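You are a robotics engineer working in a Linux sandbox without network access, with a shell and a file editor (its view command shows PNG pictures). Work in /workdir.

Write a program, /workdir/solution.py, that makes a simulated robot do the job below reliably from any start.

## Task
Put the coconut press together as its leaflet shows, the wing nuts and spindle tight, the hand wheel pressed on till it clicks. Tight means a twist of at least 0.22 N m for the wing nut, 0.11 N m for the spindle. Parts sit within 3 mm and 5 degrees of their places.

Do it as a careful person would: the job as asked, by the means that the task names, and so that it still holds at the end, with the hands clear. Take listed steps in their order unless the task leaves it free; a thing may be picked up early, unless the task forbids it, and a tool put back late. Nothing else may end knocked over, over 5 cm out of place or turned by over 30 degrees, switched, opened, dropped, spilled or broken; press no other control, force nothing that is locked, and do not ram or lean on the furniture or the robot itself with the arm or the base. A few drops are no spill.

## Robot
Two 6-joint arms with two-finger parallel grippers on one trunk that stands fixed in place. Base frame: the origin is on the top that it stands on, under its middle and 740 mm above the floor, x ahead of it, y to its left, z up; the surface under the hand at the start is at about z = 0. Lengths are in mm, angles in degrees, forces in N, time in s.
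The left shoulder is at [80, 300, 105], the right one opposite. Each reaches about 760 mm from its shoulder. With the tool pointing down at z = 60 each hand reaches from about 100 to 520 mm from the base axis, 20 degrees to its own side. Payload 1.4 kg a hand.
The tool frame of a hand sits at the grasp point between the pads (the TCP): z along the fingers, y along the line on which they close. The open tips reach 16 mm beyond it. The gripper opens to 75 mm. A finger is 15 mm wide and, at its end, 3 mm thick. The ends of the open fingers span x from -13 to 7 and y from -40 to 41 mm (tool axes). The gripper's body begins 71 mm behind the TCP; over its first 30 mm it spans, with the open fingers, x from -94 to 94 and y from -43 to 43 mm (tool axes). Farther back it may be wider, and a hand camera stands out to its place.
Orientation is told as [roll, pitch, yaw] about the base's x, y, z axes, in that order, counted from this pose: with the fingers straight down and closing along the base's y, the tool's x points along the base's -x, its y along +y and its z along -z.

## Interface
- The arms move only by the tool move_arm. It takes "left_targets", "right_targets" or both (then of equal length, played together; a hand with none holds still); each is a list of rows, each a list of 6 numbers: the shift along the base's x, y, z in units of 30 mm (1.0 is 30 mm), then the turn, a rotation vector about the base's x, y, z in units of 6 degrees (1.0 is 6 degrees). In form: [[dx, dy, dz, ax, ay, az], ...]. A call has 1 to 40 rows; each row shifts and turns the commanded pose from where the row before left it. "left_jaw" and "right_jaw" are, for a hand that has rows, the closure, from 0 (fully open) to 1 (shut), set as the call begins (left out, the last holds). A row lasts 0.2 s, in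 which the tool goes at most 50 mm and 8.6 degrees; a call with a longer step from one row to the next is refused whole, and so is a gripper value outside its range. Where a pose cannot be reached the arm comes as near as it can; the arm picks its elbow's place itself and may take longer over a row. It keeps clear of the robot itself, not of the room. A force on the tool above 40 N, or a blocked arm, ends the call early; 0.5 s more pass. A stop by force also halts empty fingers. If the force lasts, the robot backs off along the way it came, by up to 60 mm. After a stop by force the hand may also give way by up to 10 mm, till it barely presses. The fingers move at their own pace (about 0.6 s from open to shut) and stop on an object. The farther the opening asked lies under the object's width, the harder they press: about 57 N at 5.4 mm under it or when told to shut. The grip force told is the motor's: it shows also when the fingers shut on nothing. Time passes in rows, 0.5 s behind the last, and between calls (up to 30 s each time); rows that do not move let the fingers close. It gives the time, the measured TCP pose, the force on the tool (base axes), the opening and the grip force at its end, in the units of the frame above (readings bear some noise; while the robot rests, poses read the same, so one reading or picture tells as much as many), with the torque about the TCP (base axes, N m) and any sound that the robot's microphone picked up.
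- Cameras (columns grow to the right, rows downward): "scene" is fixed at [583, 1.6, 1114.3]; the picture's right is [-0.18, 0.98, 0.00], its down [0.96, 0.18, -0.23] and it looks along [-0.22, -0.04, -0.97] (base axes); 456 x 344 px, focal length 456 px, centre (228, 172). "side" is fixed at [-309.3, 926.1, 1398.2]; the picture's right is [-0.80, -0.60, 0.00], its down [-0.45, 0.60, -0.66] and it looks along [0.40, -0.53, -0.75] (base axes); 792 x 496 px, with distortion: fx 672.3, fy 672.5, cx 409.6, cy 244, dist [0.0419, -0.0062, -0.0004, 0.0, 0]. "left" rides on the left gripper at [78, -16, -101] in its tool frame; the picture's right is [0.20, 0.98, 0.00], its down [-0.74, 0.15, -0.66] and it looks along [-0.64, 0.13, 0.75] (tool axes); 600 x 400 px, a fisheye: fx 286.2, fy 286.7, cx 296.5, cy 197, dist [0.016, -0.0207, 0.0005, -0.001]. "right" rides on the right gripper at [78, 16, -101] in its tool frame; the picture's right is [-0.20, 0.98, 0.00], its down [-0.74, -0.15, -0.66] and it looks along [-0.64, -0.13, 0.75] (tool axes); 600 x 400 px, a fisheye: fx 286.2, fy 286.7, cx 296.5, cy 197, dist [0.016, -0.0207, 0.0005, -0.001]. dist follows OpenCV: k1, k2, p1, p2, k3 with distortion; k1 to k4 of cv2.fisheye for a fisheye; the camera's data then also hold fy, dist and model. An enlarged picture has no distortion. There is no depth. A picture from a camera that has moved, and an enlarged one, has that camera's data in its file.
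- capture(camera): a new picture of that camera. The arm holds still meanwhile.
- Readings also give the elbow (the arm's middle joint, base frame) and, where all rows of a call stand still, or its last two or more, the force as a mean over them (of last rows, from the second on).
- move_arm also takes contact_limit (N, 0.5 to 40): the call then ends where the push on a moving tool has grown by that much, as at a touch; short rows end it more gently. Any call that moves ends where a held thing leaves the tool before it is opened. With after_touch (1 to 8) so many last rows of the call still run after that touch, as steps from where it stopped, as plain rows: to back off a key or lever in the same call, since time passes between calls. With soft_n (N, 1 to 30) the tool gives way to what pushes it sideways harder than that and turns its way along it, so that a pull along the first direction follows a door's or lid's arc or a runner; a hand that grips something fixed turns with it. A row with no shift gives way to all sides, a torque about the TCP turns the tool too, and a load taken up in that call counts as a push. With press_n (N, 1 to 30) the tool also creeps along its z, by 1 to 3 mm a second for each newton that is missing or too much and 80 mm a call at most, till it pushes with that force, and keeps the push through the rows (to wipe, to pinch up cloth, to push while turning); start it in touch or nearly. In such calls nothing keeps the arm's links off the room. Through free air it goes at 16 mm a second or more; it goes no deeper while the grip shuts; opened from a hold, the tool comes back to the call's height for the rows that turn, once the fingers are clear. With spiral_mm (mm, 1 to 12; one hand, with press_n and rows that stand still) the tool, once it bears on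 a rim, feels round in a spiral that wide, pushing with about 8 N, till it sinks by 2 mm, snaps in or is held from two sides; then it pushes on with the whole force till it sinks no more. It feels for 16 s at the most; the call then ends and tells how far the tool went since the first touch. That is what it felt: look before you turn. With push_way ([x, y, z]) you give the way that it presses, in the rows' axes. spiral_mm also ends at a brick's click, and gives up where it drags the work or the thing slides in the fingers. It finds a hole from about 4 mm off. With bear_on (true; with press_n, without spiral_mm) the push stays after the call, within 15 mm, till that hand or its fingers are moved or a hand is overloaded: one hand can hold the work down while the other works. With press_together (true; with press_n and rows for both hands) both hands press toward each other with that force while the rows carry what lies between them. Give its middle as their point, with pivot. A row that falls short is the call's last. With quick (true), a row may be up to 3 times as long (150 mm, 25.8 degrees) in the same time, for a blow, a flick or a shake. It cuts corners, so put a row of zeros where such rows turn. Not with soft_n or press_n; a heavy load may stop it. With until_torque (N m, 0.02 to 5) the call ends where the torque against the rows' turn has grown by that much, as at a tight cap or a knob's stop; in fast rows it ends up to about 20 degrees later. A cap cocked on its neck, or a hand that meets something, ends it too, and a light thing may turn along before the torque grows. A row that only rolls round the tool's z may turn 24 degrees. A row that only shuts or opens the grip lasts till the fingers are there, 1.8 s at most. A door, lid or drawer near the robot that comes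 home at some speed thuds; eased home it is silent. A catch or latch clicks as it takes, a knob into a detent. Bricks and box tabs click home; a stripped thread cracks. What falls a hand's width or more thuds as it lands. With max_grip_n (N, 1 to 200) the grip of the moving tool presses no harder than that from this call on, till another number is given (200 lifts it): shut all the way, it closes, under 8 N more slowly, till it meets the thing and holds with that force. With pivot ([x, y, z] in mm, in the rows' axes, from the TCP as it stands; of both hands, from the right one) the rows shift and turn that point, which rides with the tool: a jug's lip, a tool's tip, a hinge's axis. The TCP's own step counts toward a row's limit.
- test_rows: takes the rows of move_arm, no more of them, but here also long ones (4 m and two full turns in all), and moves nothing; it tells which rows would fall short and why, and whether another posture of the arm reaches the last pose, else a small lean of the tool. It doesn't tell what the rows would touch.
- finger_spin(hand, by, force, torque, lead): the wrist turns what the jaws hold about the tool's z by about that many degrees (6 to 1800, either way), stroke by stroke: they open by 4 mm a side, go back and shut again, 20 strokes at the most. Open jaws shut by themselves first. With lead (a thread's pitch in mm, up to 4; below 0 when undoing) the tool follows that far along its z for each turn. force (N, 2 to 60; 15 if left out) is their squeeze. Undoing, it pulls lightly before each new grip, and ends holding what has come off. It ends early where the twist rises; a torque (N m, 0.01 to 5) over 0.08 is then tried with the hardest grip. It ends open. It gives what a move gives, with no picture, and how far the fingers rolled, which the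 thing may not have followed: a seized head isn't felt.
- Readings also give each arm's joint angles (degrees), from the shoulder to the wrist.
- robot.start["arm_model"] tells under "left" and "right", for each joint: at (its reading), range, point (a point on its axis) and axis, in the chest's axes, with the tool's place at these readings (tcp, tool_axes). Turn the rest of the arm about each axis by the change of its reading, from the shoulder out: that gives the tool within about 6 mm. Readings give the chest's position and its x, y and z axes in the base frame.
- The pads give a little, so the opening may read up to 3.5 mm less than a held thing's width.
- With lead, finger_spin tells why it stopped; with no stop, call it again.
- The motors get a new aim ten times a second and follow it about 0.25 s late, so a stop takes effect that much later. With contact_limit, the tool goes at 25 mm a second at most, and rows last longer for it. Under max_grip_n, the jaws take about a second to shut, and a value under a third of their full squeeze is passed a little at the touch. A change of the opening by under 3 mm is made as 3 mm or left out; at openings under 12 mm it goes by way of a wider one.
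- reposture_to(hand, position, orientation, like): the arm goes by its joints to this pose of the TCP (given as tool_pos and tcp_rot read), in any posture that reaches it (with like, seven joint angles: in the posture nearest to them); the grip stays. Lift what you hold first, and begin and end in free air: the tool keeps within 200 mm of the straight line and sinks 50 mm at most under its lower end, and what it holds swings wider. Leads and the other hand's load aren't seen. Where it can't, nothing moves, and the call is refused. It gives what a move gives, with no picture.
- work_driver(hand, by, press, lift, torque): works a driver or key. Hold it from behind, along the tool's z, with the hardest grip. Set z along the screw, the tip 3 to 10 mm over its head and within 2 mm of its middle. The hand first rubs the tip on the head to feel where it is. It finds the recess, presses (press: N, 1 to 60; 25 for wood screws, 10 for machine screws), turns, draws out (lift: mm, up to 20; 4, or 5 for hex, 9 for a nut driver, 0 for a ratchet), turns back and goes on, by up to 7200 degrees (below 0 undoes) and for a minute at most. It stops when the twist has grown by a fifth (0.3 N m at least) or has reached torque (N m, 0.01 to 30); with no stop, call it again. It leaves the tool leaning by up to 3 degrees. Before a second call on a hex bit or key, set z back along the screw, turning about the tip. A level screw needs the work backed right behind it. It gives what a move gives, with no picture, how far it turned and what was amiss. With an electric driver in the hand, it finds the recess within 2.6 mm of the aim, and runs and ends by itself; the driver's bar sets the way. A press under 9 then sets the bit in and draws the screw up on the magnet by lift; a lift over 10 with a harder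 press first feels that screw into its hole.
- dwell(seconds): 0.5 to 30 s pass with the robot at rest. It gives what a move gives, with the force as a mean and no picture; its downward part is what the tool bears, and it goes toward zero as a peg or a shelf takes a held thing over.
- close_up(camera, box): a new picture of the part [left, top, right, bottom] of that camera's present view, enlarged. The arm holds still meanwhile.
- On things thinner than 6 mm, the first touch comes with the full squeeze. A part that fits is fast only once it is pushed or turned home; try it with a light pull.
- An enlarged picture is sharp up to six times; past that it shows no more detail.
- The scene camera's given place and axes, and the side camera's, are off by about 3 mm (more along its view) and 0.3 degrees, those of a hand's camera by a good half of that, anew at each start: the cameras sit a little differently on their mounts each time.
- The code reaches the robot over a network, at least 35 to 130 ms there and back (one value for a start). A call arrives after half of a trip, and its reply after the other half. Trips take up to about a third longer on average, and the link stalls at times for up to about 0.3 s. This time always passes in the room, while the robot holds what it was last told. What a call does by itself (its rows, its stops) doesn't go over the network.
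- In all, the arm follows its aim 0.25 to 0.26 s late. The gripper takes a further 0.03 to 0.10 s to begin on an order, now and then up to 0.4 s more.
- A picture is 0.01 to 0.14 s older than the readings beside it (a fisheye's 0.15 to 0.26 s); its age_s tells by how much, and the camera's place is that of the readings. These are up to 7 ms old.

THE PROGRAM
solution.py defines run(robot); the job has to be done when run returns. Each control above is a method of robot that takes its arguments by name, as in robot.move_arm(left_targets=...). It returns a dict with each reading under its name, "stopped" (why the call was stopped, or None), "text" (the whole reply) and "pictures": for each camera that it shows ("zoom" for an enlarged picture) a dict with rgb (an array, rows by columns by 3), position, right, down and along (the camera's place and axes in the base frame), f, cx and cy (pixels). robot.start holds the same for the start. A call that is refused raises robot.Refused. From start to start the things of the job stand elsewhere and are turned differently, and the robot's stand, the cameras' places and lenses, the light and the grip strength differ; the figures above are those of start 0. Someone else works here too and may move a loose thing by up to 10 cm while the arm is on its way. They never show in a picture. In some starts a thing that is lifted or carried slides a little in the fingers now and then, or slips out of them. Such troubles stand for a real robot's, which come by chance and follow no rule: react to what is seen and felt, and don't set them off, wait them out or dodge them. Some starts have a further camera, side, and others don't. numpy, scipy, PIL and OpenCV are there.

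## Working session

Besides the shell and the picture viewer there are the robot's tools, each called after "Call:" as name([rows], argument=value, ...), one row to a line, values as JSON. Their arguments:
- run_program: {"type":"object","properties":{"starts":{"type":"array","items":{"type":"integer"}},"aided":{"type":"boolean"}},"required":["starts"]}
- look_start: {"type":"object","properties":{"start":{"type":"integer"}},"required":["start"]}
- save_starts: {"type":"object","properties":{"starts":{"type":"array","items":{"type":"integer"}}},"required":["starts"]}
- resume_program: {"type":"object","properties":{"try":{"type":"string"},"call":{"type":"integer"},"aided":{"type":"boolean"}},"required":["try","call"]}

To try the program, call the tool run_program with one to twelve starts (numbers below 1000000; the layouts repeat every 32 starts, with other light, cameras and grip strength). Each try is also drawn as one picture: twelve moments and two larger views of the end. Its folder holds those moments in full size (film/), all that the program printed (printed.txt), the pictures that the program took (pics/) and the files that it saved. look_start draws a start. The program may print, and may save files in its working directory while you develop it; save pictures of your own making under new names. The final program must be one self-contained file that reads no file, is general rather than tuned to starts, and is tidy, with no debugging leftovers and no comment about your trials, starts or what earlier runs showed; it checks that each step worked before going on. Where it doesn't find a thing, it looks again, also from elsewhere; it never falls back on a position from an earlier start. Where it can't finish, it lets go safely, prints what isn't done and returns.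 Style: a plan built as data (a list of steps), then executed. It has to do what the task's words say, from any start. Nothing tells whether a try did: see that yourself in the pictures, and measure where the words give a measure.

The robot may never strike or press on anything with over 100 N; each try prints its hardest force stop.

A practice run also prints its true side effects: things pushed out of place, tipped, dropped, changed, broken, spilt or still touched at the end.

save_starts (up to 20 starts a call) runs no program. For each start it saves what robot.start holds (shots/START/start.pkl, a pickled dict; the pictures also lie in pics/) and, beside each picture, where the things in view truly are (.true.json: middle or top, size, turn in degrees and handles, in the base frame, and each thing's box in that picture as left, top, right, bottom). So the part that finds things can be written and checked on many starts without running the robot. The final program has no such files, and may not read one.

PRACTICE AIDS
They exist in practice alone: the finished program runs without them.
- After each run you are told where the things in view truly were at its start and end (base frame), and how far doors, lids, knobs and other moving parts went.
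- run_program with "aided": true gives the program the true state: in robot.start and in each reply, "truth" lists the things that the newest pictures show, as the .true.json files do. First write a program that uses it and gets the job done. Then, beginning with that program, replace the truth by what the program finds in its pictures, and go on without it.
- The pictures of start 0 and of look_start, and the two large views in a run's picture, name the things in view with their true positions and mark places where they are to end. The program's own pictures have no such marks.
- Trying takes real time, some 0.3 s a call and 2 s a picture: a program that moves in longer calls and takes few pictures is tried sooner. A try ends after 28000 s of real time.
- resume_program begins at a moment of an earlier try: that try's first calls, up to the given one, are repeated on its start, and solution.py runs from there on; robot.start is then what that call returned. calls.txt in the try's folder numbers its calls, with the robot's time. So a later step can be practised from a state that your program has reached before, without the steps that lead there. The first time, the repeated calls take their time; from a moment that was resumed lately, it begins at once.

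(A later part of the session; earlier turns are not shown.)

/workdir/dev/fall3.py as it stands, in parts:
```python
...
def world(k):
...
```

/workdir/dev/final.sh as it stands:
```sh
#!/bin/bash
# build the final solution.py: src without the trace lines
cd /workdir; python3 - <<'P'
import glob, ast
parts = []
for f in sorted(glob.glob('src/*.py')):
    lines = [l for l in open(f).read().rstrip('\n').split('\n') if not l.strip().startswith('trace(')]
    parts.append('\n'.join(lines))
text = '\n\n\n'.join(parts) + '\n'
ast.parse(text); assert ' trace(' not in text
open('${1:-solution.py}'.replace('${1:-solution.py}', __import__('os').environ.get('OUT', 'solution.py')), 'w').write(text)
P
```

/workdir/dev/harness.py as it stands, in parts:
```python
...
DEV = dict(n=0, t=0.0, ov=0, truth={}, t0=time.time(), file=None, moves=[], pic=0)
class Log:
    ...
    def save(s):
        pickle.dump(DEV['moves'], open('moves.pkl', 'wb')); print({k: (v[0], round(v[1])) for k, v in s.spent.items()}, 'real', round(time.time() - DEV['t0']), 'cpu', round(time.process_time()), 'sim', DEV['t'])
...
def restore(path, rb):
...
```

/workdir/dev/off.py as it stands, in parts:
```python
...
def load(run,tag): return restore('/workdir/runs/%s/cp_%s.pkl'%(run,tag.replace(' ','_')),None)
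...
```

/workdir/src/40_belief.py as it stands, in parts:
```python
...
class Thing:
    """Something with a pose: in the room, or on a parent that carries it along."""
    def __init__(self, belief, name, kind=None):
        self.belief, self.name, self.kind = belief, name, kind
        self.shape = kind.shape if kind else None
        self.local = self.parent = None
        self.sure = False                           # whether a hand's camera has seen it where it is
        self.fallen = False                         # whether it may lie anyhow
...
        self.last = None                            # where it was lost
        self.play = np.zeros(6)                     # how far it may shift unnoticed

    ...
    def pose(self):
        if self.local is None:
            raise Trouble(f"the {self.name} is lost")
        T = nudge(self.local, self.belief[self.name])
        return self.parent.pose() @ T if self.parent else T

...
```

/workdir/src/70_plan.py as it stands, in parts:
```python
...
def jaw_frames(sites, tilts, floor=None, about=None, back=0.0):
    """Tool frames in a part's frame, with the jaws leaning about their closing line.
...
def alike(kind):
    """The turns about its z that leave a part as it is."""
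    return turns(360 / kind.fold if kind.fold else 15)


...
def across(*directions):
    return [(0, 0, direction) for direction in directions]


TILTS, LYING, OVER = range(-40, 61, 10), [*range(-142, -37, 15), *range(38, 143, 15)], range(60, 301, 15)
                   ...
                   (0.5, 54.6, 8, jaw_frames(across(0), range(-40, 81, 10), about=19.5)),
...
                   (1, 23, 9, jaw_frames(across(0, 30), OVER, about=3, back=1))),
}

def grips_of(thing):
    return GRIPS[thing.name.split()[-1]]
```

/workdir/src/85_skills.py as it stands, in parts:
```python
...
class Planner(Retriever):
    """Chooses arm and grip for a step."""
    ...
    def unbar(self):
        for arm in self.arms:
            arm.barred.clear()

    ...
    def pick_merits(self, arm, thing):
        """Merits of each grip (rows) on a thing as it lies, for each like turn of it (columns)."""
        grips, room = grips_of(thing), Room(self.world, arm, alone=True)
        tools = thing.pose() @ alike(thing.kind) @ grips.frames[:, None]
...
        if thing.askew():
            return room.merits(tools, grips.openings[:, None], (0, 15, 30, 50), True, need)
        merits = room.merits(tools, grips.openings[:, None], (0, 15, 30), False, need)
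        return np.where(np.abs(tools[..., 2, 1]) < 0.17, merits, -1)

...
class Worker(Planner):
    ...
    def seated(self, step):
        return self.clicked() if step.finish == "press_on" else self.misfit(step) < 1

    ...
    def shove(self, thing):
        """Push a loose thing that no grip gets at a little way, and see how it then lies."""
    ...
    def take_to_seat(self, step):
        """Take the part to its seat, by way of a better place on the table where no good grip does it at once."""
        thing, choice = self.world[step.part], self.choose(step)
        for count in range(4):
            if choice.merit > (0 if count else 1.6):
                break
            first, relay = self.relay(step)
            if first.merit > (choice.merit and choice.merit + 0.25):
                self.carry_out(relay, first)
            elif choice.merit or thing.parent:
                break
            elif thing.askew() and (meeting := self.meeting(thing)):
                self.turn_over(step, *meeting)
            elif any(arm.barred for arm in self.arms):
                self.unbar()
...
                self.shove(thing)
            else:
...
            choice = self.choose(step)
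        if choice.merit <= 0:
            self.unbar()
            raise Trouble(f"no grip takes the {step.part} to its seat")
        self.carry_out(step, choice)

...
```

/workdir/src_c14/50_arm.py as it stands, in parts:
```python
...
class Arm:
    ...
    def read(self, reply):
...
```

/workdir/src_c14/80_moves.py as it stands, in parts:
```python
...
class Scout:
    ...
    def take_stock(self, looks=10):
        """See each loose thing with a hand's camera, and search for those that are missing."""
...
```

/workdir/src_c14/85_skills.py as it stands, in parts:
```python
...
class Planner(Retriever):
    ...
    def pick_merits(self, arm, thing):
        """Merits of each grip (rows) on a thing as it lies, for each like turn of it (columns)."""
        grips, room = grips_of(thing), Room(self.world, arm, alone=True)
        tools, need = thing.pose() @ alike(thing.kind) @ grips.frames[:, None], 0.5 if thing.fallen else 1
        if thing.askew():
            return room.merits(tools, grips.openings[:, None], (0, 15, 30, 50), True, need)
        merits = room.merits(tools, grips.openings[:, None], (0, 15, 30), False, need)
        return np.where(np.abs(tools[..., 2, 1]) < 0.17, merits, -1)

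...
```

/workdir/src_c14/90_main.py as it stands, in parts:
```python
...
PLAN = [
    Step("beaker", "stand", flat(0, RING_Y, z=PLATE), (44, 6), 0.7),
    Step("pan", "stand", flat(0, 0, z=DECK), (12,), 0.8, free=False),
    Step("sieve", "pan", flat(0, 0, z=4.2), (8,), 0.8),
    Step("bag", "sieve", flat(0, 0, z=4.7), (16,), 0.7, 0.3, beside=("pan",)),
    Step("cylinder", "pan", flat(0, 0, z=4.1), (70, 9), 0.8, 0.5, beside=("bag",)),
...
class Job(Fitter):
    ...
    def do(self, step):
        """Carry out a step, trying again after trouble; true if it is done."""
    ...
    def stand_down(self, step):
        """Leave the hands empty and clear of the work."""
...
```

```bash
cd /workdir && python3 - <<'E'
p='src/70_plan.py'; s=open(p).read()
a='''                   (1, 23, 9, jaw_frames(across(0, 30), OVER, about=3, back=1))),
'''
assert a in s
s=s.replace(a,'''                   (1, 53, 8, jaw_frames(across(-15, 15), TILTS, about=19.5)),
'''+a)
open(p,'w').write(s)
p='src/40_belief.py'; s=open(p).read()
a='''        self.fallen = False                         # whether it may lie anyhow
'''
assert a in s
s=s.replace(a,a+'''        self.cramped = False                        # whether no grip gets at it with the usual room to spare
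''')
open(p,'w').write(s)
p='src/85_skills.py'; s=open(p).read()
a='''        tools, need = thing.pose() @ alike(thing.kind) @ grips.frames[:, None], 0.5 if thing.fallen else 1
'''
assert a in s
s=s.replace(a,'''        tools = thing.pose() @ alike(thing.kind) @ grips.frames[:, None]
        need = 0.5 if thing.fallen or thing.cramped else 1
''')
a='''                self.unbar()
            else:
                self.shove(thing)
'''
assert a in s
s=s.replace(a,'''                self.unbar()
            elif thing.fallen or thing.cramped:
                self.shove(thing)
            else:
                thing.cramped = True
''')
open(p,'w').write(s)
E
sed -n 58,80p src/40_belief.py; cat dev/t_plan.py dev/mk.sh; grep -n -A25 "^def restore" dev/harness.py; grep -n "checkpoint\| cp " runs/035_start161/trace.txt runs/035_start171/trace.txt | head -30
```

```text
        self.P = self.P - gain @ H @ J @ self.P
        self.P = (self.P + self.P.T) / 2


class Thing:
    """Something with a pose: in the room, or on a parent that carries it along."""

    def __init__(self, belief, name, kind=None):
        self.belief, self.name, self.kind = belief, name, kind
        self.shape = kind.shape if kind else None
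        self.local = self.parent = None
        self.sure = False                           # whether a hand's camera has seen it where it is
        self.fallen = False                         # whether it may lie anyhow
        self.cramped = False                        # whether no grip gets at it with the usual room to spare
        self.last = None                            # where it was lost
        self.play = np.zeros(6)                     # how far it may shift unnoticed

    @property
    def known(self):
        return self.local is not None and getattr(self.parent, "known", True)

    @property
    def keys(self):
RESUME = None; STEPS = range(11); QUIET = True
def run(robot):
    rb = Log(robot); w = None
    try:
        names = [s.part for s in PLAN]; steps = [PLAN[k] for k in STEPS]; step = None
        if RESUME:
            w = restore('/workdir/runs/%s/cp_%s.pkl' % (RESUME[0], RESUME[1].replace(' ', '_')), rb); steps = [s for s in steps if names.index(s.part) >= names.index(RESUME[1])]
        else:
            w = Job(rb); w.get_ready(); compare(w.world); checkpoint(w, rb, 'begun')
        for step in steps:
            checkpoint(w, rb, step.part); ok = w.do(step); compare(w.world, [step.part, 'stand'])
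            if not ok: print('NOT DONE', step.part); break
        checkpoint(w, rb, 'end'); w.stand_down(step)
    except Exception: traceback.print_exc()
    finally: rb.save()
#!/bin/bash
# mk.sh test.py [extra line]: build a development solution.py
cd /workdir; (for f in src/*.py; do cat $f; echo; echo; done; cat dev/harness.py; cat $1; echo "$2") > solution.py; python3 -c "import ast;ast.parse(open('/workdir/solution.py').read())"
65:def restore(path, rb):
66-    d = shared(); d['r', 0] = rb
67-    class U(pickle.Unpickler):
68-        def persistent_load(s, k): return d[k]
69-    DEV['n'], obj = U(open(path, 'rb')).load()
70-    W = obj.world
71-    if not hasattr(W, 'vain'): W.vain = collections.defaultdict(list); W.odd = np.zeros(AREA.shape[:2], bool)
72-    for t in W.things.values():
73-        if not hasattr(t, 'fallen'): t.fallen, t.last = False, None
74-    for a in W.arms:
75-        if not hasattr(a, 'width'): a.width = 0.0
76-    return obj
```

```bash
cd /workdir && sed -i "s/        if not hasattr(t, 'fallen'): t.fallen, t.last = False, None/&\n        if not hasattr(t, 'cramped'): t.cramped = False/" dev/harness.py && cat > dev/t_only.py <<'E'
# resume at a step; the first pick may use only grips of one width
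CASES = {'161': ('035_start161', 'second nut', 3.8), '171': ('035_start171', 'wheel', 53)}
def run(robot):
    rb = Log(robot); run_, part, width = CASES[CASE]
    try:
        w = restore('/workdir/runs/%s/cp_%s.pkl' % (run_, part.replace(' ', '_')), rb)
        step = [s for s in PLAN if s.part == part][0]; at = w.world[part].pose()[:2, 3].copy(); plain = Planner.pick_merits
        def only(self, arm, thing):
            m = plain(self, arm, thing)
            if np.linalg.norm(thing.pose()[:2, 3] - at) < 25: m[grips_of(thing).widths != width] = -1
            return m
        Planner.pick_merits = only
        if step.pitch:
            w.take_stock(); w.take_to_seat(step); print('seated', w.seated(step))
        else: print('done', w.do(step))
        w.stand_down(step)
    except Exception: traceback.print_exc()
    finally: rb.save()
E
grep -n -A8 "^def checkpoint" dev/harness.py; grep -n "CHECK\|checkp" runs/035_start161/trace.txt runs/035_start171/trace.txt | grep -i "second nut\|wheel"; dev/mk.sh dev/t_only.py "CASE='161'"; python3 - <<'E'
exec(open('/workdir/dev/off.py').read())
for r,n in (('035_start161','second nut'),('035_start171','wheel')):
    load(r,n); print(r,DEV['n'])
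E
```

```text
59:def checkpoint(obj, rb, tag):
60-    ids = {id(v): k for k, v in shared().items()}; ids[id(rb)] = ('r', 0)
61-    class P(pickle.Pickler):
62-        def persistent_id(s, o): return ids.get(id(o))
63-    for arm in obj.arms: arm.reply = {k: v for k, v in arm.reply.items() if k != 'pictures'}
64-    P(open('cp_%s.pkl' % tag.replace(' ', '_'), 'wb')).dump((DEV['n'], obj)); trace('CHECKPOINT', tag, DEV['n'])
65-def restore(path, rb):
66-    d = shared(); d['r', 0] = rb
67-    class U(pickle.Unpickler):
runs/035_start161/trace.txt:960:636 842 CHECKPOINT second nut 636
runs/035_start161/trace.txt:1316:960 1526 CHECKPOINT wheel 960
runs/035_start171/trace.txt:913:597 756 CHECKPOINT second nut 597
runs/035_start171/trace.txt:1251:923 1411 CHECKPOINT wheel 923
035_start161 636
035_start171 923
```

Call:
resume_program(try="035_start161", call=636, aided=false)

```text
start 161: the program ran to its end; ended at 940 s after 80 calls; force stops 0; side effects: none; picture: runs/046_start161/film.png
truly, at the start (base frame, mm): press stand middle [359.0, -235.0, 91.0], turned 1.0 degrees; drip pan middle [176.0, 46.0, 10.0], turned -80.0 degrees; sieve disc middle [378.0, 128.0, 11.0], turned 137.0 degrees; pulp bag middle [531.0, 163.0, 33.0], turned -134.0 degrees; press cylinder middle [353.0, -39.0, 44.0], turned -82.0 degrees; piston middle [368.0, -446.0, 23.0], turned 14.0 degrees; crossbar middle [575.0, -543.0, 11.0], turned -58.0 degrees; enamel beaker middle [64.0, -440.0, 19.0], turned -15.0 degrees; wing nut middle [141.0, -329.0, 12.0], turned -13.0 degrees; wing nut middle [294.0, -581.0, 12.0], turned 90.0 degrees; spindle middle [426.0, -588.0, 12.0], turned -89.0 degrees; hand wheel middle [177.0, -591.0, 13.0], turned 21.0 degrees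; locking peg middle [460.0, 325.0, 46.0], turned 90.0 degrees; cross divider middle [290.0, 316.0, 35.0], turned 0.0 degrees; end wall middle [290.0, 358.0, 35.0], turned 0.0 degrees; peg holder middle [460.0, 400.0, 24.0], turned -90.0 degrees
truly, at the end (base frame, mm): press stand middle [359.0, -235.0, 91.0], turned 1.0 degrees; drip pan middle [360.0, -225.0, 62.0], turned 1.0 degrees; sieve disc middle [359.0, -208.0, 67.0], turned 166.0 degrees; pulp bag middle [359.0, -209.0, 94.0], turned 151.0 degrees; press cylinder middle [359.0, -208.0, 100.0], turned -55.0 degrees; piston middle [359.0, -209.0, 130.0], turned 49.0 degrees; crossbar middle [359.0, -209.0, 167.0], turned 1.0 degrees; enamel beaker middle [360.0, -312.0, 27.0], turned -13.0 degrees; wing nut middle [269.0, -209.0, 189.0], turned -178.0 degrees; wing nut middle [449.0, -207.0, 180.0], turned -165.0 degrees; spindle middle [427.0, -588.0, 12.0], turned -88.0 degrees; hand wheel middle [177.0, -591.0, 13.0], turned 21.0 degrees; end wall middle [290.0, 484.0, 35.0], turned 0.0 degrees; cross divider middle [290.0, 442.0, 35.0], turned 0.0 degrees; press leaflet middle [594.0, -175.0, 133.0], turned -90.0 degrees; cross divider middle [290.0, 400.0, 35.0], turned 0.0 degrees
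truly, parts that move: floor fan vanes turns from 0 (shut) to 180 (open) degrees: 0 at the start, 0 to 0 on the way, 0 at the end
seated True
{'move_arm': (36, 103), 'capture': (4, 3), 'close_up': (38, 29), 'test_rows': (2, 0)} real 1249 cpu 14 sim 939.8
```

```bash
cd /workdir && grep "choose\|gripped\|hold\|TROUBLE\|placed\|stopped\|drag" runs/046_start161/trace.txt | cut -c1-170
dev/mk.sh dev/t_only.py "CASE='171'"
```

```text
636 842 choose second nut None right 0.96 3.80 30.00 [292.00 -36.00 0.00]
645 855 gripped second nut 2.80 33.50
647 857 hold second nut 2.80 33.60 [0.58 0.12 0.32 0.95 1.85 0.50]
650 871 hold second nut 2.80 33.50 [0.47 0.13 0.33 0.92 1.61 0.35]
652 873 hold second nut 2.80 33.70 [0.42 0.15 0.36 0.81 1.52 0.30]
654 874 hold second nut 2.80 33.80 [0.42 0.17 0.35 0.74 1.45 0.28]
659 878 placed second nut [0.92 nan 0.99] [0.21 0.28 -0.79] 0.35 in stand [-62.88 172.94 -0.95]
659 878 choose second nut stand right 2.69 20.70 30.00 [267.16 -209.04 168.21]
669 895 gripped second nut 19.80 33.20
671 897 hold second nut 19.80 33.30 [-0.01 0.62 -0.35 -0.03 0.59 0.01]
674 902 hold second nut 19.80 33.00 [0.03 0.63 -0.30 -0.05 0.85 0.07]
679 905 hold second nut 19.80 33.00 [0.02 0.61 -0.25 0.01 0.85 0.02]
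689 912 hold second nut 19.80 32.90 [0.15 0.62 -0.42 0.03 0.98 0.05]
694 914 hold second nut 19.80 32.70 [0.22 0.63 -0.51 0.02 1.03 0.09]
700 922 hold second nut 19.80 33.30 [0.23 0.67 -0.64 -0.03 1.27 -0.07]
705 924 hold second nut 20.00 33.70 [0.34 0.68 -0.67 -0.32 1.20 -0.33]
```

Call:
resume_program(try="035_start171", call=923, aided=false)

```text
start 171: the program ran to its end; ended at 1505 s after 73 calls; force stops 0; side effects: none; picture: runs/047_start171/film.png
truly, at the start (base frame, mm): press stand middle [368.0, -256.0, 91.0], turned -90.0 degrees; drip pan middle [217.0, -50.0, 10.0], turned -85.0 degrees; sieve disc middle [253.0, 157.0, 11.0], turned -2.0 degrees; pulp bag middle [414.0, 152.0, 33.0], turned -10.0 degrees; press cylinder middle [510.0, 13.0, 44.0], turned 169.0 degrees; piston middle [121.0, -475.0, 23.0], turned 44.0 degrees; crossbar middle [474.0, -667.0, 11.0], turned -9.0 degrees; enamel beaker middle [328.0, -445.0, 19.0], turned -142.0 degrees; wing nut middle [437.0, -429.0, 12.0], turned -5.0 degrees; wing nut middle [397.0, -583.0, 12.0], turned 164.0 degrees; spindle middle [176.0, -206.0, 12.0], turned 157.0 degrees; hand wheel middle [642.0, -603.0, 13.0], turned 34.0 degrees; end wall middle [340.0, 308.0, 35.0], turned 0.0 degrees; cross divider middle [340.0, 266.0, 35.0], turned 0.0 degrees; cross divider middle [340.0, 350.0, 35.0], turned 0.0 degrees; locking peg middle [510.0, 275.0, 46.0], turned 90.0 degrees
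truly, at the end (base frame, mm): press stand middle [368.0, -256.0, 91.0], turned -90.0 degrees; drip pan middle [379.0, -255.0, 62.0], turned -90.0 degrees; sieve disc middle [395.0, -255.0, 67.0], turned 178.0 degrees; pulp bag middle [395.0, -254.0, 94.0], turned -37.0 degrees; press cylinder middle [395.0, -255.0, 100.0], turned 91.0 degrees; piston middle [395.0, -256.0, 130.0], turned 16.0 degrees; crossbar middle [395.0, -255.0, 167.0], turned 90.0 degrees; enamel beaker middle [292.0, -256.0, 27.0], turned -141.0 degrees; wing nut middle [394.0, -165.0, 180.0], turned 1.0 degrees; wing nut middle [395.0, -345.0, 180.0], turned 165.0 degrees; spindle middle [395.0, -255.0, 193.0], turned 164.0 degrees; hand wheel middle [395.0, -255.0, 233.0], turned 4.0 degrees; press leaflet middle [608.0, -290.0, 133.0], turned -89.0 degrees; end wall middle [340.0, 434.0, 35.0], turned 0.0 degrees; cross divider middle [340.0, 392.0, 35.0], turned 0.0 degrees; grooved board middle [375.0, 655.0, 23.0], turned -90.0 degrees
wheel: things are not as they were at the wheel
done True
{'move_arm': (31, 89), 'capture': (6, 5), 'close_up': (34, 26), 'test_rows': (2, 0)} real 2037 cpu 12 sim 1504.9
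```

```bash
cd /workdir && grep "choose\|gripped\|hold\|TROUBLE\|placed\|stopped\|drag\|push" runs/047_start171/trace.txt | cut -c1-170; dev/final.sh && python3 dev/lint.py solution.py; cp solution.py dev/final_v3.py; diff dev/final_v2.py solution.py
df -h /workdir | tail -1
```

```text
923 1411 choose wheel None right 1.12 53.00 50.00 [332.00 -12.00 0.00]
932 1424 gripped wheel 50.40 49.80
934 1426 hold wheel 50.40 49.40 [0.10 -0.43 -0.95 1.18 -0.23 0.86]
937 1436 hold wheel 50.40 50.40 [0.18 -0.37 -1.11 1.50 -0.29 1.13]
939 1438 hold wheel 50.40 50.20 [0.26 -0.37 -1.24 1.78 -0.27 1.41]
941 1440 hold wheel 50.40 50.40 [0.26 -0.37 -1.26 1.99 -0.30 1.58]
946 1443 placed wheel [0.93 nan 0.96] [1.24 1.54 0.04] 0.54 in stand [-244.30 -53.79 0.23]
946 1443 choose wheel spindle right 3.12 48.50 40.00 [388.50 -254.97 219.38]
950 1447 TROUBLE wheel things are not as they were at the wheel pick:2320 < carry_out:2458 < take_to_seat:2515 < attempt:2782 < trouble_with:2755
953 1454 choose wheel spindle right 3.12 48.50 40.00 [388.49 -255.00 219.39]
962 1468 gripped wheel 52.20 50.20
964 1470 hold wheel 52.20 50.50 [0.33 1.75 -0.80 -0.10 -0.34 -0.40]
967 1475 hold wheel 52.20 50.30 [0.37 1.76 -0.85 -0.20 -0.36 -0.58]
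972 1478 hold wheel 52.20 50.10 [0.52 1.80 -1.03 -0.11 -0.25 -0.55]
977 1480 hold wheel 52.20 49.70 [0.51 1.80 -1.04 -0.17 -0.23 -0.58]
982 1482 hold wheel 52.20 49.80 [0.51 1.81 -1.06 -0.26 -0.20 -0.80]
984 1484 hold wheel 52.20 50.00 [0.64 1.85 -1.30 -0.30 -0.21 -0.92]
988 1488 push 16 1.14 [1.20 -0.80 -0.90] [-0.04 0.16 0.06] [0.17 -0.19 -0.14 -0.08 0.44 0.66] [-0.08 -0.28 -0.00 -0.03 -0.38 -0.52] 
989 1491 push 20 1.13 [0.70 -0.10 1.20] [-0.02 0.06 0.03] [0.24 -0.33 -0.23 0.07 0.57 0.63] [-0.15 -0.14 0.08 -0.18 -0.51 -0.49] snap
word 37     return v / (sine + 1e-15) * np.degrees(np.arctan2(sine, (np.trace(R[:3, :3]) - 1) / 2))
2786 lines
763a764
>         self.cramped = False                        # whether no grip gets at it with the usual room to spare
1756a1758
>                  (1.1, 3.8, 7, jaw_frames([(21, 0, 90), (-21, 0, 90)], TILTS, about=20)),
1763a1766
>                    (1, 53, 8, jaw_frames(across(-15, 15), TILTS, about=19.5)),
2138c2141,2142
<         tools, need = thing.pose() @ alike(thing.kind) @ grips.frames[:, None], 0.5 if thing.fallen else 1
---
>         tools = thing.pose() @ alike(thing.kind) @ grips.frames[:, None]
>         need = 0.5 if thing.fallen or thing.cramped else 1
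2477c2481
<             else:
---
>             elif thing.fallen or thing.cramped:
2478a2483,2484
>             else:
>                 thing.cramped = True
/dev/vda        252G   52G   30G  64% /
```

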